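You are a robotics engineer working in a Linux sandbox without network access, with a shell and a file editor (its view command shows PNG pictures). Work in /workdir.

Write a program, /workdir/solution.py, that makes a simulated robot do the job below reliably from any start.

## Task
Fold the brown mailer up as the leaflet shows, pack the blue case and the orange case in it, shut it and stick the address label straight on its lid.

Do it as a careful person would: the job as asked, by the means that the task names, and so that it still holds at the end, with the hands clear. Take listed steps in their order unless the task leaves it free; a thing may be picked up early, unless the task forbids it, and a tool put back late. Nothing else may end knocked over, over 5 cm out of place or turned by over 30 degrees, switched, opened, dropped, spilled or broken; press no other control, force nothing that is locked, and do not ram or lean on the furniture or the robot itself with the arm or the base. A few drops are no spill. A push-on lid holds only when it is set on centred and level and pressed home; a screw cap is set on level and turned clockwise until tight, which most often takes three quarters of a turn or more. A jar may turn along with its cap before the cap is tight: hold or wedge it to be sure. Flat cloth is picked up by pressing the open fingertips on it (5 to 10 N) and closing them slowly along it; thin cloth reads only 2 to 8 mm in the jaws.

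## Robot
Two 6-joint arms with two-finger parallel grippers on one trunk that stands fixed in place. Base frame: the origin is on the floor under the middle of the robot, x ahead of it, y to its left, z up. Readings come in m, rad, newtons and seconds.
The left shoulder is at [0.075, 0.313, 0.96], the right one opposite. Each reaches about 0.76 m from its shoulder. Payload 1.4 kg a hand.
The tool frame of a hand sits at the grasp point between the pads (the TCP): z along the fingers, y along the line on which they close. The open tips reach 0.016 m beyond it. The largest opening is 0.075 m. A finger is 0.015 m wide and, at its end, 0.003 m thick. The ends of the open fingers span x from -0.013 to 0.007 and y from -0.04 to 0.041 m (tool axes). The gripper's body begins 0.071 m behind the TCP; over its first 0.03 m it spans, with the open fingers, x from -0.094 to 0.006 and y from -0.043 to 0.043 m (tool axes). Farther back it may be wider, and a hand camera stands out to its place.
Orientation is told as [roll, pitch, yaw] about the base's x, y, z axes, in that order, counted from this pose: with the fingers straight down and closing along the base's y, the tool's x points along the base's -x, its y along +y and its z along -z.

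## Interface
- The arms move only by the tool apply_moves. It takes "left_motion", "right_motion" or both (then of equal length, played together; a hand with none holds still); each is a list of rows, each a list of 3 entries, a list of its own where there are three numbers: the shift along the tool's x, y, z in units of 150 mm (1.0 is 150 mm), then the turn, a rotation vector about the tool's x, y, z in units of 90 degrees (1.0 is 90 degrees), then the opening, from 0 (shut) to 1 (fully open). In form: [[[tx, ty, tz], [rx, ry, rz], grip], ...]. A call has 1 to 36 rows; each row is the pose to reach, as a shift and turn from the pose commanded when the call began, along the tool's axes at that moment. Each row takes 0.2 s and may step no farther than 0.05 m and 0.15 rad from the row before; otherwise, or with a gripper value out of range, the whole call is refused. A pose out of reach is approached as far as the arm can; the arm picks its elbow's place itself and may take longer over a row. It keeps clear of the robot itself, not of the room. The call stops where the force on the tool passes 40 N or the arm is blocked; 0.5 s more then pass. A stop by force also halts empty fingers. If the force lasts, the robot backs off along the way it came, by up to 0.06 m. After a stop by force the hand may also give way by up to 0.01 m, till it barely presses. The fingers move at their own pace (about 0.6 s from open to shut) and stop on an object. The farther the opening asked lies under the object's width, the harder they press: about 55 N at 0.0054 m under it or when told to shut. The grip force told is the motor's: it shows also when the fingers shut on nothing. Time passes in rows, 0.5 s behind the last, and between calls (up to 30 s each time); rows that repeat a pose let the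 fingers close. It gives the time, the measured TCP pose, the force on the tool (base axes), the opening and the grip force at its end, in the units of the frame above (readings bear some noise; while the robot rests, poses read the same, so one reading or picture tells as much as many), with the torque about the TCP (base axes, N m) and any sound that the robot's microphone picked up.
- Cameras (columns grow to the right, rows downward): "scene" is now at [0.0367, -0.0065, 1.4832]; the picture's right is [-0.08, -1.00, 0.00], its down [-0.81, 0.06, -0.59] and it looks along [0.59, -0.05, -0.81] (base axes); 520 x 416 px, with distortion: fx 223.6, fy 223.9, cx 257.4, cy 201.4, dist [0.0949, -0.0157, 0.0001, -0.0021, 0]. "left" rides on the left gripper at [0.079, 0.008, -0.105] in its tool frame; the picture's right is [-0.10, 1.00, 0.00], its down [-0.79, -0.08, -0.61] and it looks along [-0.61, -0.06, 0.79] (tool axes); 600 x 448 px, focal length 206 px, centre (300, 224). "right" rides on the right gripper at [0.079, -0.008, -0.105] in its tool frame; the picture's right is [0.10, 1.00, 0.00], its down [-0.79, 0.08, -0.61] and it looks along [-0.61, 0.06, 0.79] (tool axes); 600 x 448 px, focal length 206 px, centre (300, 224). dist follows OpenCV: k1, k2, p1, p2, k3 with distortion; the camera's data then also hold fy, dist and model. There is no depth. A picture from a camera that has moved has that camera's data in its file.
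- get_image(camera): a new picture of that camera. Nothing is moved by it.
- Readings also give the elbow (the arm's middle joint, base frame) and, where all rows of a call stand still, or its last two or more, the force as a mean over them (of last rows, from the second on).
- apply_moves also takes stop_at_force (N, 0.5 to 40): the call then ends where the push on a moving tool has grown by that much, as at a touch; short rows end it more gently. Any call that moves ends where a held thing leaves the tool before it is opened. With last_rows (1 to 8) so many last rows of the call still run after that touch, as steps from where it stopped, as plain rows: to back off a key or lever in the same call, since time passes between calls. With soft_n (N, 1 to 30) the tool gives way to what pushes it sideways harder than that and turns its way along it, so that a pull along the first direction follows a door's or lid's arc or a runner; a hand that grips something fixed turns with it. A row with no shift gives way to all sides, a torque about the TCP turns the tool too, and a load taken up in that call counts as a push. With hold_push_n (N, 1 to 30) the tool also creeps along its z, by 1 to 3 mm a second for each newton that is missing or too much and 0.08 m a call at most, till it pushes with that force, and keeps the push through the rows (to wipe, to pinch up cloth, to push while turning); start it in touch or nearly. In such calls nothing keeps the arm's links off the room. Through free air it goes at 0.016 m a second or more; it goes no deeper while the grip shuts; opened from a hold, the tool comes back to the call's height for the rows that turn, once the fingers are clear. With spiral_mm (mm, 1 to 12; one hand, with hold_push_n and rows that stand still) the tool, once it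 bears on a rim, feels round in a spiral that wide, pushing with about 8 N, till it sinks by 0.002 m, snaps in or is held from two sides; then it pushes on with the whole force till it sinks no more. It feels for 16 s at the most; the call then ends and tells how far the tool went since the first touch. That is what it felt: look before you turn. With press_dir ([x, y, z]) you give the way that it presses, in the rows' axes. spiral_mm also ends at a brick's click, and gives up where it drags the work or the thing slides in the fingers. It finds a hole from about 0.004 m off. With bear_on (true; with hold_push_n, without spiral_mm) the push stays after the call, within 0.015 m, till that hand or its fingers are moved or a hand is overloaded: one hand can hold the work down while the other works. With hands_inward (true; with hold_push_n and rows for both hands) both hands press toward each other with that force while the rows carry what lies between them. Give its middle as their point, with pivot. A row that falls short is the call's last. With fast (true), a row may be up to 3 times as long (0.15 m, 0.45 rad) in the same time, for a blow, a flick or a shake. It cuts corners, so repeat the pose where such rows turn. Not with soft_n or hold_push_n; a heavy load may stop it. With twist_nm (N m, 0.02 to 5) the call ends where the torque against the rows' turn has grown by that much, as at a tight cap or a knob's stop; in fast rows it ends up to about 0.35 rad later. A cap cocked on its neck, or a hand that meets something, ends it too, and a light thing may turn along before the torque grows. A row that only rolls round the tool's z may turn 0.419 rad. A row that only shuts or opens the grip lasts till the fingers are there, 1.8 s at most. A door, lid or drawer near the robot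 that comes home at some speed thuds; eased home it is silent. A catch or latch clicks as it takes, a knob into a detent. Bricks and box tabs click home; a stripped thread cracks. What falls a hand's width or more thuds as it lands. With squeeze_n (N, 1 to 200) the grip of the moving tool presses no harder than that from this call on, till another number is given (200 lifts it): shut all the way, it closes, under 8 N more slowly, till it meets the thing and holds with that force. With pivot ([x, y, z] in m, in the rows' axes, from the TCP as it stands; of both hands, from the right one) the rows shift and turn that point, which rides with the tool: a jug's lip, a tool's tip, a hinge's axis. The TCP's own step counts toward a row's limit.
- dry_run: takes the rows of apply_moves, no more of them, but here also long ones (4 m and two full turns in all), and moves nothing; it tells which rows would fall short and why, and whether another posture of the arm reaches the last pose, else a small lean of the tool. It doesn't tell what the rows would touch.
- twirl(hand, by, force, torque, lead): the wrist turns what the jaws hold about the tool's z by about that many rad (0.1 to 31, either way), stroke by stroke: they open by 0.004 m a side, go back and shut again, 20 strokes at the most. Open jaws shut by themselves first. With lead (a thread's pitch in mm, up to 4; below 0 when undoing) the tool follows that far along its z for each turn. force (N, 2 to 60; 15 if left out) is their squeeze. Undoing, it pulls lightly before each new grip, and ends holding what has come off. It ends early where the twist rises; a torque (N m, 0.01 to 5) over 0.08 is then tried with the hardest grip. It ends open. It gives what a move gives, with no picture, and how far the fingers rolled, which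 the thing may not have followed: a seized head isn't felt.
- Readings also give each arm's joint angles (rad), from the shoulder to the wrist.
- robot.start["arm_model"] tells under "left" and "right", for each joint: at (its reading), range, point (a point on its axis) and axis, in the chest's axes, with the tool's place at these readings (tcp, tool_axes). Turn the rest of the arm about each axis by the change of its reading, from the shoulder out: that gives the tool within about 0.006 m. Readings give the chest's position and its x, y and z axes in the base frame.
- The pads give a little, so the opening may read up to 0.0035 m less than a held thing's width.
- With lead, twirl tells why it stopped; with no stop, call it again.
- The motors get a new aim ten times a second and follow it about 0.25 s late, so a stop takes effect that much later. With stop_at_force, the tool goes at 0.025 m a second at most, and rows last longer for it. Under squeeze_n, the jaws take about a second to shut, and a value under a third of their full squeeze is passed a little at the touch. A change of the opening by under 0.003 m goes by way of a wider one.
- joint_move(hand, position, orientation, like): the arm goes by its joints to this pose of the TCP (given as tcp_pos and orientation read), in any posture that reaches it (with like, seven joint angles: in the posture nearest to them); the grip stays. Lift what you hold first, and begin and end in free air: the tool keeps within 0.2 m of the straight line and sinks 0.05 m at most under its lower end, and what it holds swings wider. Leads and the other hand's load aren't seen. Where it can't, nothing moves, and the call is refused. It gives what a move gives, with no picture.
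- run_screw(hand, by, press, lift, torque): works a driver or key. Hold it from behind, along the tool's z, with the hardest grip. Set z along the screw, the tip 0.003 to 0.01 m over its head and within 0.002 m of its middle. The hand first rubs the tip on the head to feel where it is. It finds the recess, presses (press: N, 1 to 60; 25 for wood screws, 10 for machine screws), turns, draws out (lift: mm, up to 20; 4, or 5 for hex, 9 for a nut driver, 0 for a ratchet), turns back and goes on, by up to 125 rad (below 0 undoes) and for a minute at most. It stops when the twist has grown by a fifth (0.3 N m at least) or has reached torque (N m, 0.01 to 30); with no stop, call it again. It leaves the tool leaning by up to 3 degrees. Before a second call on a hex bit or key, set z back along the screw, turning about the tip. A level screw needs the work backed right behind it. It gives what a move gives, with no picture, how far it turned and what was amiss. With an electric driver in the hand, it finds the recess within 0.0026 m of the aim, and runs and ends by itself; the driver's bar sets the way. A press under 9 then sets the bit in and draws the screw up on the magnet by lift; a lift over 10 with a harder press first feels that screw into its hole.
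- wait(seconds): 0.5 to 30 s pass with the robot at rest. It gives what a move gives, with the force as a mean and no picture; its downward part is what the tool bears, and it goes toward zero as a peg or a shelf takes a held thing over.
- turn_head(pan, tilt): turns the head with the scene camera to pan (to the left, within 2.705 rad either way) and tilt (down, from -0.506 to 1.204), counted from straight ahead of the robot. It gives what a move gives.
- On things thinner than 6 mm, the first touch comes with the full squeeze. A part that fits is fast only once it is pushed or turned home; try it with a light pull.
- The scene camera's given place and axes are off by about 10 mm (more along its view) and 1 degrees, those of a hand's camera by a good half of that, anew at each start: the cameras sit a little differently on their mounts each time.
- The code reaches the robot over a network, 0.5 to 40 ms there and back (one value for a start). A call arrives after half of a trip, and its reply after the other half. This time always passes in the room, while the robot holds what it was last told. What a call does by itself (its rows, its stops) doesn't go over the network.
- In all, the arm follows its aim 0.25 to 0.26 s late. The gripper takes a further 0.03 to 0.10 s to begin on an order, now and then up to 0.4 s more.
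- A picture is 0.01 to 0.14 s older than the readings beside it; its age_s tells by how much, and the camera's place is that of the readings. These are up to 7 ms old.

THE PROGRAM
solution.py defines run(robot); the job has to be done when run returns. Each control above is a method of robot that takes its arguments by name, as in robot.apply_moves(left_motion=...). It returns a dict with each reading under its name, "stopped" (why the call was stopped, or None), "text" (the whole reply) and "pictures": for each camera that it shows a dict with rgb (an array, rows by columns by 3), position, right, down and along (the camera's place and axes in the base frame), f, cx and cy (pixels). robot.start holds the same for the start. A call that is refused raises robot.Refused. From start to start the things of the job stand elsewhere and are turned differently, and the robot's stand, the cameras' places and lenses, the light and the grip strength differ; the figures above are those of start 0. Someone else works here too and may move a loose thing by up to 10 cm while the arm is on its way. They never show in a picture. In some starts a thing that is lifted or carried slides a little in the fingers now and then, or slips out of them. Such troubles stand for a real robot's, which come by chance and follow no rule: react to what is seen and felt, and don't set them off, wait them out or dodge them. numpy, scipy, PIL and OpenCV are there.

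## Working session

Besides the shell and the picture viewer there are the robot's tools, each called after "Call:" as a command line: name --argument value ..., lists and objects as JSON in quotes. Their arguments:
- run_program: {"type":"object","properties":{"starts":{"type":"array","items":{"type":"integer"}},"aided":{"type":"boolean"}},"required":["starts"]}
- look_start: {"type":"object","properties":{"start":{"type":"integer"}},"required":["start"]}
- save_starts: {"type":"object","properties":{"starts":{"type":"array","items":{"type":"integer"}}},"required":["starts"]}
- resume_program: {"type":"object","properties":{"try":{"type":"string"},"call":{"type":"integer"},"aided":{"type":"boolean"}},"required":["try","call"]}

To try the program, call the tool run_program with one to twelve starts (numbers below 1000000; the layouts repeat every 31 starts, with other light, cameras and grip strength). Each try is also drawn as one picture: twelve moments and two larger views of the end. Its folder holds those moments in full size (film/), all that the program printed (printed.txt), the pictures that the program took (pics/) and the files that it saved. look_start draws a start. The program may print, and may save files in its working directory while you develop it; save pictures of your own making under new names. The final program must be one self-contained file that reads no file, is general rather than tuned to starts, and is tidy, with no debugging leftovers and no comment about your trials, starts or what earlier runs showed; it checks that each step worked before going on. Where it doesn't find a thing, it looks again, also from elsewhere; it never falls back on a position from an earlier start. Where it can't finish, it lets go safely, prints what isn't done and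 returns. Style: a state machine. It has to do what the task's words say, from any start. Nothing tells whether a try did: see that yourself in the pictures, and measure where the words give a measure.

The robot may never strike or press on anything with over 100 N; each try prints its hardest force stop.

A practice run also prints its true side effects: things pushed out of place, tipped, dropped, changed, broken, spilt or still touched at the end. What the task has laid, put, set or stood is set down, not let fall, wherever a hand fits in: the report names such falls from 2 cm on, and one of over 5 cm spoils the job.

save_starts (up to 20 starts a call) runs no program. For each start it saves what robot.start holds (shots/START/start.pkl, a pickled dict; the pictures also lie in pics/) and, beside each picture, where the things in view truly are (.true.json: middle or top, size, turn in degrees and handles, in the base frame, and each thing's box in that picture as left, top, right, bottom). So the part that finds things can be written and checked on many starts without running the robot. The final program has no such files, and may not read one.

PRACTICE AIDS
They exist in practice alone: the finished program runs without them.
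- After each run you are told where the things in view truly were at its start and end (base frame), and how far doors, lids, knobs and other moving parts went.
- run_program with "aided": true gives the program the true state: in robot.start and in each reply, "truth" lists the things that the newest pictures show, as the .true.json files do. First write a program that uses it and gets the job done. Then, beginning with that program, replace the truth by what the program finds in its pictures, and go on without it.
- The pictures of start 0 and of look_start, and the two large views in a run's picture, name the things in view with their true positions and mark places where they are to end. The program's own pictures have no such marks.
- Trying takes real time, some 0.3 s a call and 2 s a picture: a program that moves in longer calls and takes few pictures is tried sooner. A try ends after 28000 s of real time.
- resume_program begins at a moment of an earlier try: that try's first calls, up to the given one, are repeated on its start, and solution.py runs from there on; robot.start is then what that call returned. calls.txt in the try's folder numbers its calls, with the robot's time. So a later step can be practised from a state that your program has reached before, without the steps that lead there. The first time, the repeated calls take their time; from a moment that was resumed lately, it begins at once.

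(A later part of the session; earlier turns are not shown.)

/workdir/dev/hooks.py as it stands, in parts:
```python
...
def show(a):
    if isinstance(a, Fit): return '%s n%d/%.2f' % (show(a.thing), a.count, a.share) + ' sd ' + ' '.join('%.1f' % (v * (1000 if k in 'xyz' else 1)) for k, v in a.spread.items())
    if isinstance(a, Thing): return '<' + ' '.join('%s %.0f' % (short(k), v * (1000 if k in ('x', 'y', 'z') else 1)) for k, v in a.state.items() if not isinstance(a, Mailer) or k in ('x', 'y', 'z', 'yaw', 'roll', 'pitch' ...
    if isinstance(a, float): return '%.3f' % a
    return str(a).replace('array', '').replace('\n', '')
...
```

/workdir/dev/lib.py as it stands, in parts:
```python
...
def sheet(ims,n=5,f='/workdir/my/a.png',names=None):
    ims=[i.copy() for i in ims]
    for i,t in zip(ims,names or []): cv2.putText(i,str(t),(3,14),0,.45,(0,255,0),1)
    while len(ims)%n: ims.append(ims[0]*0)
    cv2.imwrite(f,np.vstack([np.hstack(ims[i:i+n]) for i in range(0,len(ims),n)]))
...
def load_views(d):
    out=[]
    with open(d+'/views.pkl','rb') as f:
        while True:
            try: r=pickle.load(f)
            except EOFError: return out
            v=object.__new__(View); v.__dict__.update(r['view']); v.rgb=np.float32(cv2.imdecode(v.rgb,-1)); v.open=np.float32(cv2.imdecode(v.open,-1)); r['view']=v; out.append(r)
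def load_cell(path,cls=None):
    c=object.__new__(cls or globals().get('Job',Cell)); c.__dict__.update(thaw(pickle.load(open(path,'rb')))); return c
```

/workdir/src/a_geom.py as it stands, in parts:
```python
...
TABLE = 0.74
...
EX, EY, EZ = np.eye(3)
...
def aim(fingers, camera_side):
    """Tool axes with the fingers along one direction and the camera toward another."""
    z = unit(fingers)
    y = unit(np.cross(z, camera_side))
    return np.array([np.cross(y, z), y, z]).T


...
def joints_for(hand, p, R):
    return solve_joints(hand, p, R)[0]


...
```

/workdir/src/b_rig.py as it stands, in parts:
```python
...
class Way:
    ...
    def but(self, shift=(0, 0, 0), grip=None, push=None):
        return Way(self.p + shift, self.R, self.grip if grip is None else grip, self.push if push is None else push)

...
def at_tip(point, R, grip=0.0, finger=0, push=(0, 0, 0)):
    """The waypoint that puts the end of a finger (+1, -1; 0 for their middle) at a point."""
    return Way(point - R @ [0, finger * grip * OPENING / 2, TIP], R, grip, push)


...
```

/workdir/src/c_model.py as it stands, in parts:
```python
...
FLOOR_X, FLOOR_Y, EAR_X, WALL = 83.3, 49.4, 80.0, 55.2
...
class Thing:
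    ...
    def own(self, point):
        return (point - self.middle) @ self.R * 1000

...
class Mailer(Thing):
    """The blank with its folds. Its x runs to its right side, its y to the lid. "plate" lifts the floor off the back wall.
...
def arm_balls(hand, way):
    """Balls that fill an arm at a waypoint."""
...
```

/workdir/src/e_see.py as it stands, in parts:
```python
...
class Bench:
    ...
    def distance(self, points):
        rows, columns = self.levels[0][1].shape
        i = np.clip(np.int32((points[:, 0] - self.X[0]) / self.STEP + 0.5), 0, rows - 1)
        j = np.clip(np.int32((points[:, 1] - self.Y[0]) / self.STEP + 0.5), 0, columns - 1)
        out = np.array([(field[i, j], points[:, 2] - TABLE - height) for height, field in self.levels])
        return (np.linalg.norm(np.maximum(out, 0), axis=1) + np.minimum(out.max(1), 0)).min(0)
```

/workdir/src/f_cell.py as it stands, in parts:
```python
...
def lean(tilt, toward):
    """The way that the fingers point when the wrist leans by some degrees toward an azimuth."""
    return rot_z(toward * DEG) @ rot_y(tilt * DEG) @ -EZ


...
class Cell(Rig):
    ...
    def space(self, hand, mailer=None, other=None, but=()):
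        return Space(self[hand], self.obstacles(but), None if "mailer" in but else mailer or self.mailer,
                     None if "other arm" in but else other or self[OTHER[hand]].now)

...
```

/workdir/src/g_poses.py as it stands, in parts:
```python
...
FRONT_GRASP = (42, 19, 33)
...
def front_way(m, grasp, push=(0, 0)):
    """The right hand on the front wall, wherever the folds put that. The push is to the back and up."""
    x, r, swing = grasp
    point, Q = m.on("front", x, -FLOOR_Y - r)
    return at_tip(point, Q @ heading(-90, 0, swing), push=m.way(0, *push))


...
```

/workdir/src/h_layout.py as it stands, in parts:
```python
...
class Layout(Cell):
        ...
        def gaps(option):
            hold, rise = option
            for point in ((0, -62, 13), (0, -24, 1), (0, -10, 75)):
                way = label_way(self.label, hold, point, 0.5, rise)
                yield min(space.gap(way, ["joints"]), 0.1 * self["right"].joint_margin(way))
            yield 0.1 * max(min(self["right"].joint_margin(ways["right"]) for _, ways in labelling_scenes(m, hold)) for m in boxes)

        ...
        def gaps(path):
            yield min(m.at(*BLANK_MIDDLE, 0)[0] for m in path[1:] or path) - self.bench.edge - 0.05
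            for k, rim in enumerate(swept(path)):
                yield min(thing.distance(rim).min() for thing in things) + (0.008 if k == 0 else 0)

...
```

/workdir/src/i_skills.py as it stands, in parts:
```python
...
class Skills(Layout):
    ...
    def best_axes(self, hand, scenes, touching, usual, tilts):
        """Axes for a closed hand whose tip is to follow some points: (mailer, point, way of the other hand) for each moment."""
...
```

```bash
cd /workdir; grep -B14 -A12 TROUBLE runs/106_start24/log.txt | cut -c1-190; grep -B9 -A3 TROUBLE runs/101_start11/log.txt | cut -c1-190
```

```text
 315   .hold_front r(42 151 68) lag(-1 -1 9) g2.1 lid 11 | m -3 11 6 t150
 338   .hold_front r(46 71 122) lag(4 1 -3) g2.1 back 98 lo 3 lid 1 | m 2 -29 29 t100
 342   .hold_front r(69 134 96) lag(3 1 -3) g2.1 back 74 | m 13 53 -17 72d t51
 342 STATE stand_front #173 at <x 402 y 50 yaw -85 plate 48 front 2 z 10> back 74 lbe -5 cpu 30
 346   .hold_front r(42 -48 20) lag(-0 2 -0) g2.2 front 86 | m 4 -9 -46 1d
 346   fit n197/0.93 m 5 3 1 0d back 74(73) lid -1(0) front 87(86)
 346 grasp [43.2 19.1 33.6]
 346 STATE fold_ears #175 at <x 405 y 52 yaw -84 plate 0 front 87 z 0 roll 0 pitch 0 back 74 lid -1> back 73 front 86 lbe 2 cpu 30
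 347   .fold_ears r(44 -54 19) lag(1 -0 -2) g2.1  | m 5 3 -0 0d
 347 axes left left back ear room 3 off 13
 356   .overbend l(-112 46 25) lag(1 4 3) g0.0 back 99 lbe 16 lo -0 lt 0 | m 4 2 1 0d t1
 357   .follow l(-113 43 29) lag(-10 16 4) g0.0 front 89 | m 4 2 3 0d t3
 358   .follow l(-108 43 27) lag(-22 23 -0) g0.0 li 0 | m 7 1 1 0d t1
 359   .overbend l(-128 33 42) lag(0 -1 -1) g0.0 back 83 front 87 lbe 5 lo 3 | m 7 1 -0 0d
 359 TROUBLE Trouble('the left back ear is stuck') [('fold_ears', 2108), ('overbend', 1671)] back 83 front 87 lbe 5
 359 STATE review_side #181 at <x 405 y 52 yaw -84 plate 0 front 87 z 0 roll 0 pitch 0 back 74 lid -1> back 83 front 87 lbe 5 cpu 33
 361   .withdraw l(-156 5 87) lag(-0 -1 -1) g0.0  | m 7 1 -0 0d
 368   .ease r(43 -52 22) lag(-0 2 2) g2.1  | m 7 3 1 -1d
 368   fit n189/0.94 m 5 3 1 -1d back 82(82) lid -0(0) lo 3(3) li 0(0)
 368 STATE fold_ears #185 at <x 405 y 49 yaw -84 plate 0 front 87 z 0 roll 0 pitch 0 back 82 lid -0> back 82 front 86 lbe 5 cpu 33
 369   .fold_ears r(43 -54 19) lag(2 -0 -2) g2.1  | m 6 3 -0 -1d
 369 axes left left back ear room 4 off 12
 377   .overbend l(-112 44 24) lag(1 4 4) g0.1 back 97 lbe 23 lo -0 | m 5 2 1 -1d
 378   .follow l(-111 41 27) lag(-8 16 5) g0.1 lbe 27 | m 5 2 2 -1d t2
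 379   .follow l(-84 18 26) lag(2 0 2) g0.1 back 85 lbe 91 lo 3 | m 5 2 -0 -1d
 380   .follow l(-65 20 24) lag(2 2 1) g0.1 back 77 lbe 120 | m 5 2 -0 -1d
 381   .follow l(-57 27 23) lag(0 2 1) g0.1 lbe 136 | m 5 2 -0 -1d
 298   fit n199/0.88 m -2 -1 -0 0d back 76(73) lid 0(1) front 87(86)
 298 grasp [48.8 17.1 34. ]
 298 STATE fold_ears #143 at <x 451 y 74 yaw -70 plate 0 front 87 z 0 roll 0 pitch 0 back 76 lid 0> back 73 front 86 cpu 35
 299   .fold_ears r(50 -56 16) lag(2 -1 -7) g2.0  | m -2 -1 -0 0d
 299 axes left left back ear room 6 off 20
 307   .overbend l(-110 46 31) lag(4 4 10) g0.0 lbe 12 | m -2 -1 -0 0d
 308   .follow l(-108 42 31) lag(-6 15 7) g0.0 lo -1 | m -1 -2 1 0d
 309   .follow l(-98 43 32) lag(-12 23 6) g0.0 lt 1 | m 4 -3 1 -1d
 311   .overbend l(-135 34 38) lag(-0 -2 -1) g0.0 lbe 2 lo 3 | m 3 -4 -0 -1d
 311 TROUBLE Trouble('the left back ear is stuck') [('fold_ears', 2097), ('overbend', 1662)] back 73 front 88
 311 STATE review_side #149 at <x 451 y 74 yaw -70 plate 0 front 87 z 0 roll 0 pitch 0 back 76 lid 0> back 73 front 88 cpu 37
 313   .withdraw l(-174 10 74) lag(0 -1 -3) g0.0  | m 3 -4 -0 -1d
 318   .go l(-377 -26 245) lag(-0 -1 1) g75.0 back 82 | m 3 -4 -0 -1d
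 319   .ease r(50 -53 23) lag(2 1 0) g2.0 front 85 | m 3 -0 3 -1d t2
 319   fit n201/0.89 m -1 -2 3 -0d t2 back 81(81) lid 0(0) lo -0(3) li 4(-0)
 319 STATE fold_ears #153 at <x 455 y 72 yaw -71 plate 0 front 87 z 0 roll 0 pitch 0 back 81 lid 0> back 81 front 85 cpu 38
 320   .fold_ears r(52 -60 17) lag(7 -3 -6) g2.0 front 88 | m 1 -6 -0 -0d
 320 axes left left back ear room 6 off 20
 329   .overbend l(-109 50 35) lag(5 10 15) g0.0 lbe 10 | m 1 -6 -0 -0d
 330   .follow l(-104 40 33) lag(-1 15 10) g0.0 lbe 15 lo -0 | m 1 -6 -0 -0d
 331   .follow l(-97 42 32) lag(-11 25 9) g0.0  | m 3 -6 -0 -0d
 332   .overbend l(-135 33 37) lag(-1 -1 -2) g0.0 lbe 1 lo 3 | m 3 -6 -0 -0d
 332 TROUBLE Trouble('the left back ear is stuck') [('fold_ears', 2097), ('overbend', 1662)] back 81 front 88
 332 STATE review_side #159 at <x 455 y 72 yaw -71 plate 0 front 87 z 0 roll 0 pitch 0 back 81 lid 0> back 81 front 88 cpu 40
 334   .withdraw l(-173 8 74) lag(1 -1 -2) g0.0  | m 3 -6 -0 -0d
 339   .go l(-382 -33 246) lag(-3 -0 2) g74.9 back 82 | m 3 -6 -0 -0d
 340   .ease r(49 -55 24) lag(4 1 1) g2.0 front 85 | m 1 -2 4 -0d t3
 340   fit n198/0.88 m -1 -3 4 1d t3 back 82(81) lid -1(0) lo -0(3) li 3(-0)
 340 STATE fold_ears #163 at <x 456 y 70 yaw -72 plate 0 front 87 z 0 roll 0 pitch 0 back 82 lid -1> back 81 front 85 cpu 40
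 342   .fold_ears r(52 -60 17) lag(8 -3 -6) g2.0 front 88 | m -0 -6 -0 1d
 342 axes left left back ear room 7 off 20
 350   .overbend l(-109 49 35) lag(5 9 14) g0.2 lbe 10 | m -0 -6 -0 1d
 351   .follow l(-106 38 33) lag(-3 13 11) g0.2 lbe 15 lo -0 | m -0 -6 -0 1d
 352   .follow l(-97 43 32) lag(-11 26 9) g0.2  | m 1 -7 -0 1d
 353   .overbend l(-135 33 38) lag(-0 0 -0) g0.2 lbe 1 lo 3 | m 1 -7 -0 1d
 353 TROUBLE Trouble('the left back ear is stuck') [('fold_ears', 2097), ('overbend', 1662)] back 81 front 88
 353 STATE review_side #169 at <x 456 y 70 yaw -72 plate 0 front 87 z 0 roll 0 pitch 0 back 82 lid -1> back 81 front 88 cpu 42
 355   .withdraw l(-174 9 76) lag(-0 -1 -1) g0.2  | m 1 -7 -0 1d
 361   .ease r(47 -52 25) lag(3 4 2) g2.0 front 84 | m -2 -0 3 1d t3
--
 710   .bend_flap r(24 90 149) lag(-1 -1 1) g1.9 flap 70 | m -1 11 5 -0d t5
 711   .bend_flap r(25 97 145) lag(0 1 3) g1.9 flap 91 | m -1 11 7 -0d t8
 712   .bend_flap r(27 99 139) lag(2 0 1) g1.9 lid 32 | m -1 20 25 -0d t30
 713   .bend_flap r(24 63 156) lag(-1 -0 -1) g1.9 flap 56 lid 7 | m -0 12 -0 -0d
 714   .ease r(24 63 156) lag(-1 -0 -1) g1.9  | m -1 13 -0 -0d
 716   .let_go r(23 62 156) lag(-2 -1 -2) g60.5 flap 48 | m -1 13 -0 -0d
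 716   .let_go r(73 25 186) lag(-1 3 -1) g60.5  | m -1 13 -0 -0d
 721   fit n475/0.91 m -1 0 -0 -1d back 86(82) lid 6(9) flap 42(48)
 721 STATE tuck_lid #404 at <x 495 y 92 yaw -78 plate 0 front 82 z 0 roll 0 pitch 0 back 86 lid 6 flap 42> back 82 flap 48 front 82 lbe 89 lfe 89 li 98 lo 89 lt 81 lw 99 lid 9 rbe 89 rfe 89 
 721 TROUBLE Trouble("a pose is out of the left arm's reach") [('tuck_lid', 2324), ('go', 944), ('route', 557)] back 82 flap 48 front 82 lbe 89 lfe 89 li 98 lo 89 lt 81 lw 99 lid 9 rbe 89 rf
 721 STATE review_box #404 at <x 495 y 92 yaw -78 plate 0 front 82 z 0 roll 0 pitch 0 back 86 lid 6 flap 42> back 82 flap 48 front 82 lbe 89 lfe 89 li 98 lo 89 lt 81 lw 99 lid 9 rbe 89 rfe 8
 721   fit n462/0.91 m -1 0 -0 -1d back 85(82) lid 6(9) flap 85(48)
 725   .go l(-81 -33 84) lag(-1 -1 2) g33.7 flap 52 | m -0 1 -0 -1d
--
 790   fit n374/0.82 m -1 -0 -0 -0d back 80(82) lid -1(8) flap 8(37)
 791   .hold_flap r(24 72 165) lag(-1 0 0) g60.0 flap 49 | m -23 20 -0 13d
 793   .shut r(24 76 163) lag(-1 2 2) g2.5 flap 19 lid 11 | m -34 30 1 -0d t1
 794   .hold_flap r(26 77 161) lag(1 3 0) g2.3  | m -34 29 1 -0d
 795   .bend_flap r(24 81 160) lag(-1 2 3) g2.3 flap 40 lid 5 | m -33 29 1 1d
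 796   .bend_flap r(24 92 154) lag(-1 1 6) g2.3 flap 66 | m -33 29 6 1d t6
 798   .bend_flap r(24 96 149) lag(-1 0 7) g2.3 flap 86 | m -33 29 8 1d t9
 799    >> stopped in row 3 (right hand): the arm was blocked; the commanded pose is now the measured one
 799   .bend_flap r(23 99 154) lag(-2 1 16) g2.3 lid 13 | m -34 64 -0 1d
 799 TROUBLE Trouble('a move was stopped: stopped in row 3 (right hand): the arm was blocked; the commanded pose is now the measured one') [('bend_flap', 2313), ('run', 928), ('run_both', 93
 799 STATE review_box #452 at <x 488 y 90 yaw -78 plate 0 front 82 z 0 roll 0 pitch 0 back 80 lid -1 flap 28> back 82 flap 84 front 82 lbe 89 lfe 89 li 99 lo 89 lt 80 lw 102 lid 13 rbe 89 rf
 801   .withdraw r(68 55 145) lag(2 -1 -10) g13.4 flap 50 | m -35 66 -0 1d
 808   fit n483/0.91 m -1 1 -0 -0d back 77(82) lid 20(12) flap 51(50)
--
 814   .shut l(-73 16 31) lag(7 16 17) g12.8  | m 16 39 2 -14d t1
 814 STATE place_box #459 at <x 550 y 131 yaw -78 plate 0 front 82 z 0 roll 0 pitch 0 back 77 lid 20 flap 51> back 82 flap 110 front 81 lbe 90 lfe 90 li 100 lo 90 lt 80 lw 102 lid 9 rbe 89 r
 814 station closing <x 455 y 85 yaw -78> room 20
 823   .carry_box l(-54 -84 32) lag(0 18 18) g11.4  | m 29 -52 1 -9d t1
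 824   .ease l(-80 19 34) lag(-0 19 20) g11.4 ri 102 | m 4 50 1 -9d t1
 825   .let_go l(-77 18 31) lag(3 18 17) g33.1 lt 77 | m 3 49 -0 -8d
 826   .let_go l(-81 -37 84) lag(-1 -3 -2) g33.5 flap 54 | m -2 33 -0 0d
 826 STATE pack #463 at <x 455 y 85 yaw -78 plate 0 front 82 z 0 roll 0 pitch 0 back 83 lid 20 flap 51> back 82 flap 54 front 80 lbe 89 lfe 90 li 102 lo 90 lt 77 lw 102 lid 10 rbe 89 rfe 90 
 829   fit n248/0.52 m -2 -34 -0 0d back 87(82) lid 21(10)
 829 TROUBLE Trouble("the mailer doesn't look as it should") [('pack', 2254), ('measure', 1541)] back 82 flap 54 front 80 lbe 89 lfe 90 li 102 lo 90 lt 77 lw 102 lid 10 rbe 89 rfe 90 ri 102 
 829 STATE review_box #465 at <x 455 y 85 yaw -78 plate 0 front 82 z 0 roll 0 pitch 0 back 83 lid 20 flap 51> back 82 flap 54 front 80 lbe 89 lfe 90 li 102 lo 90 lt 77 lw 102 lid 10 rbe 89 r
 829   fit n437/0.90 m -2 -0 -0 -0d back 76(82) lid 20(10) flap 55(54)
 833   .go l(-84 -30 84) lag(-4 2 2) g33.7 flap 56 | m 9 3 -0 -1d
 833   fit n309/0.97 m -1 1 -0 -0d
 833 TROUBLE Moved('the mailer has been moved') [('review_box', 2367), ('take_side', 1678), ('confirm', 1549)] back 82 flap 56 front 80 lbe 89 lfe 90 li 102 lo 90 lt 77 lw 102 lid 11 rbe 89 
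 833 STATE review_box #468 at <x 492 y 82 yaw -79 plate 0 front 82 z 0 roll 0 pitch 0 back 76 lid 20 flap 55> back 82 flap 56 front 80 lbe 89 lfe 90 li 102 lo 90 lt 77 lw 102 lid 11 rbe 89 r
 835   .withdraw l(-94 -57 140) lag(-1 2 1) g44.6 flap 54 | m -1 1 -0 -1d
 838   fit n462/0.91 m -1 -0 -0 -0d back 74(82) lid 23(10) flap 53(54)
 842   .go l(-84 -29 84) lag(-4 3 2) g34.1 flap 58 | m 10 3 -0 -1d
 842   fit n323/0.91 m -1 1 -0 -0d
 842 TROUBLE Moved('the mailer has been moved') [('review_box', 2367), ('take_side', 1678), ('confirm', 1549)] back 82 flap 58 front 80 lbe 89 lfe 90 li 102 lo 90 lt 77 lw 102 lid 11 rbe 89 
 842 STATE review_box #473 at <x 497 y 73 yaw -81 plate 0 front 82 z 0 roll 0 pitch 0 back 74 lid 23 flap 53> back 82 flap 58 front 80 lbe 89 lfe 90 li 102 lo 90 lt 77 lw 102 lid 11 rbe 89 r
 844   .withdraw l(-95 -58 140) lag(-2 0 1) g45.3 flap 54 | m 3 2 -0 -1d
 847   fit n460/0.90 m -1 0 -0 -0d back 73(82) lid 25(11) flap 84(54)
--
 875   .go r(65 21 184) lag(-1 2 -6) g60.2 rt 76 | m -1 -1 -0 0d
 875   fit n416/0.92 m -2 -1 -0 1d back 78(82) lid 18(11) flap 83(56)
 876   .hold_flap r(24 38 144) lag(-1 1 -7) g60.2  | m -2 -1 -0 1d
 878   .shut r(23 77 148) lag(-2 -3 -12) g3.4 flap 31 lid 2 | m -2 0 4 1d t4
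 879   .hold_flap r(24 76 147) lag(-1 -3 -13) g3.3  | m -2 0 4 -0d t4
 880   .bend_flap r(24 72 147) lag(-1 -8 -11) g3.2 flap 37 lid 18 | m -2 1 11 -0d t12
 882   .bend_flap r(24 87 141) lag(-1 -4 -7) g4.5 flap 65 lid 23 | m -2 4 19 -0d t22
 883    >> stopped in row 3 (right hand): the arm was blocked; the commanded pose is now the measured one
 883   .bend_flap r(23 97 148) lag(-2 1 6) g2.1 flap 88 lid 5 | m -2 12 11 1d t12
 883 TROUBLE Trouble('a move was stopped: stopped in row 3 (right hand): the arm was blocked; the commanded pose is now the measured one') [('bend_flap', 2313), ('run', 928), ('run_both', 93
 883 STATE review_box #496 at <x 478 y 82 yaw -88 plate 0 front 82 z 0 roll 0 pitch 0 back 78 lid -1 flap 28> back 81 flap 88 front 80 lbe 89 lfe 90 li 104 lo 90 lt 75 lw 102 lid 5 rbe 89 rf
 885   .withdraw r(65 56 159) lag(1 0 -1) g13.1 flap 61 lid 11 | m -1 15 -0 -0d
 892   fit n515/0.93 m -1 -0 -0 -0d back 76(81) lid 19(11) flap 37(61)
--
 898   .shut l(-77 9 25) lag(3 9 11) g8.5 lw 82 | m 4 23 -0 0d
 898 STATE place_box #503 at <x 495 y 82 yaw -87 plate 0 front 82 z 0 roll 0 pitch 0 back 76 lid 19 flap 37> back 81 flap 52 front 80 lbe 89 lfe 89 li 105 lo 90 lt 75 lw 82 lid 11 rbe 89 rfe
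 898 station closing <x 455 y 85 yaw -78> room 20
 909   .carry_box l(-79 -42 24) lag(5 11 10) g8.5  | m -3 -13 1 9d
 909   .ease l(-74 11 26) lag(6 11 12) g8.5  | m 6 26 1 0d
 910   .let_go l(-75 9 25) lag(5 9 11) g33.8  | m 6 26 -0 0d
 912   .let_go l(-80 -34 85) lag(-0 -0 -1) g33.8  | m 6 26 -0 0d
 912 STATE pack #507 at <x 455 y 85 yaw -78 plate 0 front 82 z 0 roll 0 pitch 0 back 83 lid 19 flap 37> back 81 flap 52 front 81 lbe 89 lfe 89 li 104 lo 90 lt 74 lw 83 lid 11 rbe 89 rfe 90 r
 915   fit n255/0.54 m -0 -32 -0 -0d back 88(81) lid 20(11)
 915 TROUBLE Trouble("the mailer doesn't look as it should") [('pack', 2254), ('measure', 1541)] back 81 flap 52 front 81 lbe 89 lfe 89 li 104 lo 90 lt 74 lw 83 lid 11 rbe 89 rfe 90 ri 104 r
 915 STATE review_box #509 at <x 455 y 85 yaw -78 plate 0 front 82 z 0 roll 0 pitch 0 back 83 lid 19 flap 37> back 81 flap 52 front 81 lbe 89 lfe 89 li 104 lo 90 lt 74 lw 83 lid 11 rbe 89 rf
 915   fit n398/0.91 m 0 -0 -0 -1d back 80(81) lid 21(11) flap 20(52)
 915 STATE fold_wings #510 at <x 482 y 85 yaw -77 plate 0 front 82 z 0 roll 0 pitch 0 back 80 lid 21 flap 20> back 81 flap 52 front 81 lbe 89 lfe 89 li 104 lo 90 lt 74 lw 83 lid 11 rbe 89 rf
--
 962   fit n412/0.86 m -1 -1 -0 -0d back 77(81) lid -4(5) flap 8(43)
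 963   .hold_flap r(27 79 155) lag(2 -1 -8) g59.8 flap 56 | m -18 15 -0 11d
 964   .shut r(26 74 153) lag(1 -9 -7) g20.3 flap 45 | m -18 14 -0 11d
 966   .shut r(28 78 156) lag(3 -4 -4) g2.2 flap 24 | m -29 21 1 -1d
 966   .hold_flap r(28 80 155) lag(3 -3 -4) g2.1  | m -29 20 -0 -0d
 968   .bend_flap r(22 93 182) lag(-3 14 25) g2.1 flap 42 | m -29 20 1 -0d
 969   .bend_flap r(26 93 150) lag(1 1 2) g2.1 flap 69 lid -1 | m -29 21 3 -1d t3
 970    >> stopped in row 3 (right hand): the arm was blocked; the commanded pose is now the measured one
 970   .bend_flap r(25 98 154) lag(0 3 12) g2.1 flap 82 | m -30 39 -0 -0d
 970 TROUBLE Trouble('a move was stopped: stopped in row 3 (right hand): the arm was blocked; the commanded pose is now the measured one') [('bend_flap', 2313), ('run', 928), ('run_both', 93
 970 STATE review_box #546 at <x 490 y 84 yaw -78 plate 0 front 82 z 0 roll 0 pitch 0 back 77 lid -1 flap 28> back 81 flap 82 front 81 lbe 89 lfe 90 li 104 lo 90 lt 74 lw 103 rbe 89 rfe 90 r
 972   .withdraw r(68 56 160) lag(0 -1 -5) g13.4 flap 56 lid 9 | m -29 39 -0 -0d
 978   fit n474/0.86 m -1 -0 -0 -1d back 73(81) lid 22(9) flap 57(56)
--
 985   .shut l(-77 11 22) lag(3 11 8) g8.6 lw 82 | m 3 28 1 -0d
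 985 STATE place_box #553 at <x 523 y 120 yaw -77 plate 0 front 82 z 0 roll 0 pitch 0 back 73 lid 22 flap 57> back 81 flap 56 front 81 lbe 89 lfe 89 li 106 lo 90 lt 75 lw 82 lid 6 rbe 89 rfe
 985 station closing <x 455 y 85 yaw -78> room 20
 994   .carry_box l(-62 -64 22) lag(-0 8 8) g8.5  | m 16 -45 1 1d
 995   .ease l(-81 9 24) lag(-1 9 10) g8.5  | m -2 29 1 2d
 996   .let_go l(-79 8 23) lag(1 8 9) g33.5 lw 97 | m -3 30 -0 1d
 997   .let_go l(-83 -34 86) lag(-3 0 -1) g33.5  | m -3 30 -0 1d
 997 STATE pack #557 at <x 455 y 85 yaw -78 plate 0 front 82 z 0 roll 0 pitch 0 back 83 lid 22 flap 57> back 81 flap 57 front 81 lbe 89 lfe 89 li 105 lo 90 lt 74 lw 97 lid 8 rbe 89 rfe 90 ri
1001   fit n228/0.47 m -2 -48 -0 0d back 89(81) lid 23(8)
1001 TROUBLE Trouble("the mailer doesn't look as it should") [('pack', 2254), ('measure', 1541)] back 81 flap 57 front 81 lbe 89 lfe 89 li 105 lo 90 lt 74 lw 97 lid 8 rbe 89 rfe 90 ri 104 ro
1001 STATE review_box #559 at <x 455 y 85 yaw -78 plate 0 front 82 z 0 roll 0 pitch 0 back 83 lid 22 flap 57> back 81 flap 57 front 81 lbe 89 lfe 89 li 105 lo 90 lt 74 lw 97 lid 8 rbe 89 rfe
1001   fit n485/0.93 m -1 -0 -0 -0d back 74(81) lid 19(8) flap 39(57)
1004   fit n300/0.96 m -2 -0 -0 -1d
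```

```bash
cd /workdir; cat > /tmp/a.py <<'E'
exec(open('/workdir/dev/lib.py').read())
def probe(d,x,y,yaw,back):
    c=load_cell(d+'/at_stand_front.pkl'); [a.__dict__.setdefault('load',None) for a in c.arms.values()]
    c.mailer=Mailer(x=x,y=y,yaw=yaw,front=87,back=back); m=c.mailer
    w=front_way(m,FRONT_GRASP); c['right'].read=(w.p,w.R)
    hand='left'; s=-1; k=1; spot=(35,17); panel='left back ear'
    usual=aim(lean(40, 90 - 90 * s - 25 * k * s), -s * EX)
    def on(angle, m=m):
        point, Q = m.but({panel: angle}).on(panel, s*(EAR_X+spot[0]),FLOOR_Y+spot[1], -4.5)
        return point + EZ * 0.006 * (angle < -20), Q
    angles = (-30, 0, 35, 70, 105, 135, 158)
    scenes = [(state.but({panel: max(a, 0)}), on(a, state)[0], None) for state in (m, m.but(back=92)) for a in angles]
    R=c.best_axes(hand,scenes,(panel,),m.R@usual,(20,30,40,50,60))
    print('fingers',R[:,2]@m.R,'camera',R[:,0]@m.R)
    for st,p,_ in scenes[1:4]+scenes[8:11]:
        w=at_tip(p,R); print(m.own(p),{k:round(v*1000) for k,v in c.space(hand,st).gaps(w).items() if v<0.012},np.degrees(joints_for(hand,w.p,w.R)))
probe('runs/101_start11',.451,.074,-70,76)
probe('runs/106_start24',.405,.052,-84,74)
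E
python /tmp/a.py; for d in runs/10[016]_start*; do awk '/STATE/{s=$3} /axes left left back ear/{printf "%s r%s o%s ", FILENAME,$(NF-2),$NF; getline; printf "%s %s %s ",$6,$7,$8; getline;  printf "%s %s %s\n",$6,$7,$8; exit}' $d/log.txt; done | sed 's/runs.//; s/.log.txt//; s/_start/:/' | paste - - -
```

```text
   0 axes left left back ear room 6 off 21
fingers [ 0.7  0.4 -0.6] camera [ 0.7 -0.5  0.5]
[-115.    59.3   16.5] {'table': 11, 'left back ear': -4} [ -5.5  42.7 136.2 -38.8  56.9  94.2]
[-112.1   38.8   21.7] {'left back ear': -3} [ -4.   40.4 141.3 -42.3  57.9  95.7]
[-97.6  23.6  25.5] {'left back ear': 0} [ -0.3  39.1 144.2 -45.6  60.3  98.9]
[-115.    54.8   18.7] {'left back ear': -3} [ -5.3  41.9 137.4 -39.3  57.   94.4]
[-112.1   33.7   18. ] {'left back ear': -2, 'left outer': 11, 'left top': 12} [ -3.7  41.1 142.3 -44.2  58.1  95.9]
[-97.6  18.   17.4] {'table': 12, 'left back ear': 0, 'left outer': 10, 'left inner': 11} [  0.1  41.2 145.1 -48.7  60.6  99.2]
   0 axes left left back ear room 3 off 12
fingers [ 0.5  0.4 -0.8] camera [ 0.9 -0.2  0.4]
[-115.    59.9   16.2] {'left back ear': -4, 'left outer': 12} [  2.3  35.9 136.8 -26.3  66.9 101.8]
[-112.1   39.5   22. ] {'left back ear': -3} [  3.5  32.7 141.9 -28.6  67.5 102.9]
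[-97.6  24.4  26.3] {'left back ear': -1} [  7.   30.6 145.2 -30.9  69.5 106. ]
[-115.    54.8   18.7] {'left back ear': -5} [  2.5  34.8 138.1 -26.6  67.  101.9]
[-112.1   33.7   18. ] {'left back ear': -4, 'left outer': 12} [  3.7  33.3 143.2 -30.6  67.6 103. ]
[-97.6  18.   17.4] {'left back ear': -1, 'left outer': 11} [  7.3  32.6 146.5 -34.3  69.7 106.2]
100:0 r5 o18 lag(0 -0 -2) lag(-2 2 -3)	100:1 r4 o24 lag(-1 -2 -3) lag(-0 -2 -1)	100:10 r5 o23 lag(2 -1 -1) lag(-0 2 -0)
100:11 r6 o20 lag(-2 2 1) lag(0 -2 -0)	100:12 r4 o32 lag(-3 -0 -3) lag(-0 -1 -0)	100:2 r5 o19 lag(-2 0 -1) lag(3 -1 0)
100:3 r4 o32 lag(-2 1 -2) lag(-0 -2 1)	100:4 r5 o19 lag(-2 2 4) lag(1 2 3)	100:6 r6 o20 lag(-2 -2 -4) lag(1 -1 -2)
100:7 r5 o18 lag(-4 1 -2) lag(1 -2 -0)	100:8 r6 o20 lag(1 -2 -0) lag(-1 0 -0)	100:9 r5 o23 lag(-1 2 -1) lag(1 0 -4)
101:11 r6 o20 lag(4 4 10) lag(-6 15 7)	101:13 r5 o32 lag(-0 -1 -1) lag(-2 1 -1)	101:14 r5 o32 lag(-3 -1 -3) lag(1 -1 -0)
101:15 r4 o18 lag(1 -1 1) lag(-1 1 1)	101:16 r5 o18 lag(-5 2 -2) lag(1 -2 -0)	101:17 r4 o32 lag(-2 0 -3) lag(-0 -1 -0)
101:18 r4 o18 lag(-5 2 -1) lag(0 -1 0)	101:19 r4 o18 lag(-4 1 -2) lag(-1 -0 -1)	101:20 r4 o23 lag(-2 -2 -4) lag(-1 -2 -2)
101:21 r6 o20 lag(-1 1 -2) lag(0 -0 0)	101:8 r6 o20 lag(1 -1 -2) lag(-3 1 -2)	101:9 r5 o22 lag(-2 1 0) lag(1 -1 -2)
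106:10 r4 o23 lag(3 -2 -1) lag(0 0 0)	106:13 r5 o32 lag(1 -1 -1) lag(-1 1 0)	106:17 r4 o32 lag(-2 -2 -2) lag(1 -1 -1)
106:19 r4 o18 lag(-4 2 -1) lag(1 -1 0)	106:23 r6 o20 lag(-1 0 -1) lag(0 -1 -0)	106:24 r3 o13 lag(1 4 3) lag(-10 16 4)
106:25 r6 o20 lag(-2 -1 -2) lag(1 -1 -1)	106:27 r4 o18 lag(0 -0 -1) lag(-1 1 -1)	106:28 r5 o19 lag(-2 2 3) lag(2 -1 0)
106:29 r6 o20 lag(0 -2 -0) lag(-2 1 -2)	106:30 r4 o32 lag(-1 -0 -1) lag(-1 0 0)	106:8 r6 o20 lag(2 -1 -1) lag(-0 1 -1)
```

```bash
cd /workdir; cat > /tmp/a.py <<'E'
exec(open('/workdir/dev/lib.py').read())
V=load_views('runs/101_start11'); ims=[]
c=load_cell('runs/101_start11/at_stand_front.pkl'); print({k:show(v) for k,v in c.cases.items()})
for r in V:
    if 295<r['t']<345:
        print(r['n'],r['t'],r['camera'],[(k,v['centre'],v['yaw']) for k,v in r['truth'].items() if 'case' in k]); ims.append(cv2.resize(np.uint8(r['view'].rgb[...,::-1].clip(0,255))[90:300,60:330],None,fx=2,fy=2,interpolation=cv2.INTER_CUBIC))
sheet(ims[:2],2)
E
python /tmp/a.py; ls runs/101_start11/film
```

```text
{'blue': '<x 459 y 369 yaw 13>', 'orange': '<x 650 y 268 yaw 15>'}
43 298.1 scene [('blue case', [0.458, 0.371, 0.748], -168.0), ('orange case', [0.652, 0.268, 0.748], 16.0)]
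44 318.7 scene [('blue case', [0.445, 0.354, 0.748], -166.0), ('orange case', [0.652, 0.268, 0.748], 16.0)]
45 340.2 scene [('blue case', [0.425, 0.343, 0.748], -173.0), ('orange case', [0.652, 0.268, 0.748], 16.0)]
00_0s.png
01_340s.png
02_616s.png
03_743s.png
04_838s.png
05_870s.png
06_915s.png
07_978s.png
08_1021s.png
09_1045s.png
10_1093s.png
11_1156s.png
```

View /workdir/my/a.png

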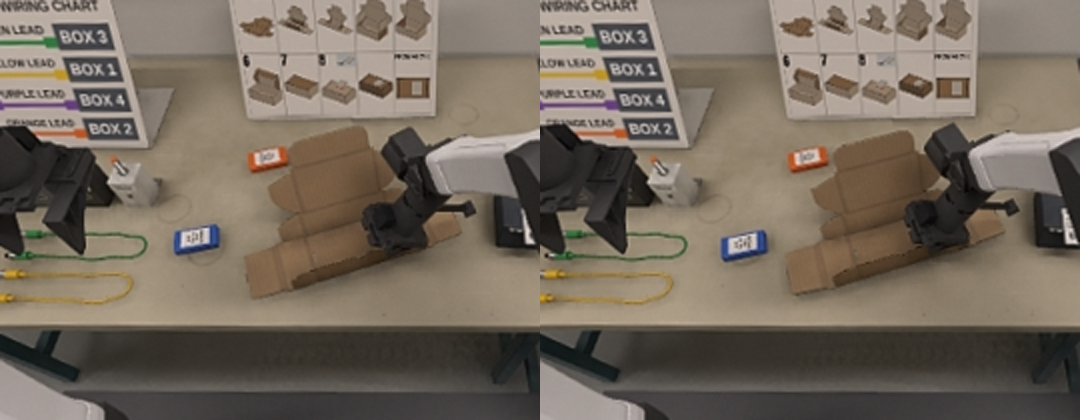

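```bash
cd /workdir; cat > /tmp/a.py <<'E'
exec(open('/workdir/dev/lib.py').read())
d='runs/101_start11'
c=load_cell(d+'/at_stand_front.pkl'); [a.__dict__.setdefault('load',None) for a in c.arms.values()]
c.mailer=Mailer(x=.451,y=.074,yaw=-70,front=87,back=76); m=c.mailer
w=front_way(m,FRONT_GRASP); c['right'].read=(w.p,w.R)
hand='left'; s=-1; k=1; spot=(35,17); panel='left back ear'
usual=aim(lean(40, 90 - 90 * s - 25 * k * s), -s * EX)
def on(angle, m=m):
    point, Q = m.but({panel: angle}).on(panel, s*(EAR_X+spot[0]),FLOOR_Y+spot[1], -4.5)
    return point + EZ * 0.006 * (angle < -20), Q
angles = (-30, 0, 35, 70, 105, 135, 158)
scenes = [(state.but({panel: max(a, 0)}), on(a, state)[0], None) for state in (m, m.but(back=92)) for a in angles]
R=c.best_axes(hand,scenes,(panel,),m.R@usual,(20,30,40,50,60))
print(R)
for st,p,_ in scenes[:4]:
    w=at_tip(p,R); b=arm_balls(hand,w); g=c.cases['blue'].distance(b[:,:3])-b[:,3]; i=g.argmin()
    box=np.array([(x,y,z) for x in np.linspace(-94,6,11) for y in np.linspace(-43,43,9) for z in(-71,-86,-101)])/1000@R.T+w.p
    print(m.own(p),'blue %.0f'%(g[i]*1000),'ball',(b[i,:3]-w.p)@R*1000,'corner %.0f'%(c.cases['blue'].distance(box).min()*1000),'low %.0f'%((box[:,2].min()-TABLE)*1000), box[box[:,2].argmin()]*1000)
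print(np.degrees(c['left'].offsets),c['left'].shift*1000)
E
python /tmp/a.py; grep -h "solved\|sightings" runs/101_start11/log.txt | cut -c1-200; ls old dev | head -60
```

```text
   0 axes left left back ear room 6 off 21
[[-0.2 -0.8  0.6]
 [-0.9 -0.1 -0.5]
 [ 0.5 -0.6 -0.6]]
[-107.3   75.5   18.5] blue 9 ball [-81.  11. -78.] corner 8 low 4 [420.4 318.4 744.5]
[-115.    59.3   16.5] blue 14 ball [-79. -11. -60.] corner 15 low 3 [402.6 320.1 742.5]
[-112.1   38.8   21.7] blue 28 ball [-79. -11. -60.] corner 32 low 8 [384.3 310.3 747.6]
[-97.6  23.6  25.5] blue 48 ball [-79. -11. -60.] corner 47 low 11 [374.9 291.5 751.4]
[-0.6 -1.8  0.7  4.4 -1.3 -1.7] [20.6 -0.7 -4.4]
 110 solved rms 1.23 (([-0.6, -1.8,  0.7,  4.3, -1.3, -1.7]), ([20.6, -0.6, -4.2])) (([-0.2, -1.9,  0.9, -2.2, -0.5, -1.6]), ([-5.2,  0.6,  0.3]))
 110 solved rms 1.21 (([-0.6, -1.8,  0.7,  4.4, -1.3, -1.7]), ([20.6, -0.7, -4.4])) (([-0.2, -1.9,  0.9, -2.2, -0.5, -1.6]), ([-5.3,  0.7,  0.3]))
 110 sightings [11, 11] [9, 7, 5, 8]
dev:
base0.py
best.py
cal.py
cal2.py
crop.py
ed.py
fake.py
hooks.py
kin0.py
lay.py
lib.py
opt.py
show.py
st.py
stiff.py
t1.py
t10.py
t2.py
t3.py
t4.py
t5.py
t6.py
t7.py
t8.py
t9.py
view.py
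vw.py
x.py

old:
exp_label.py
src1
```

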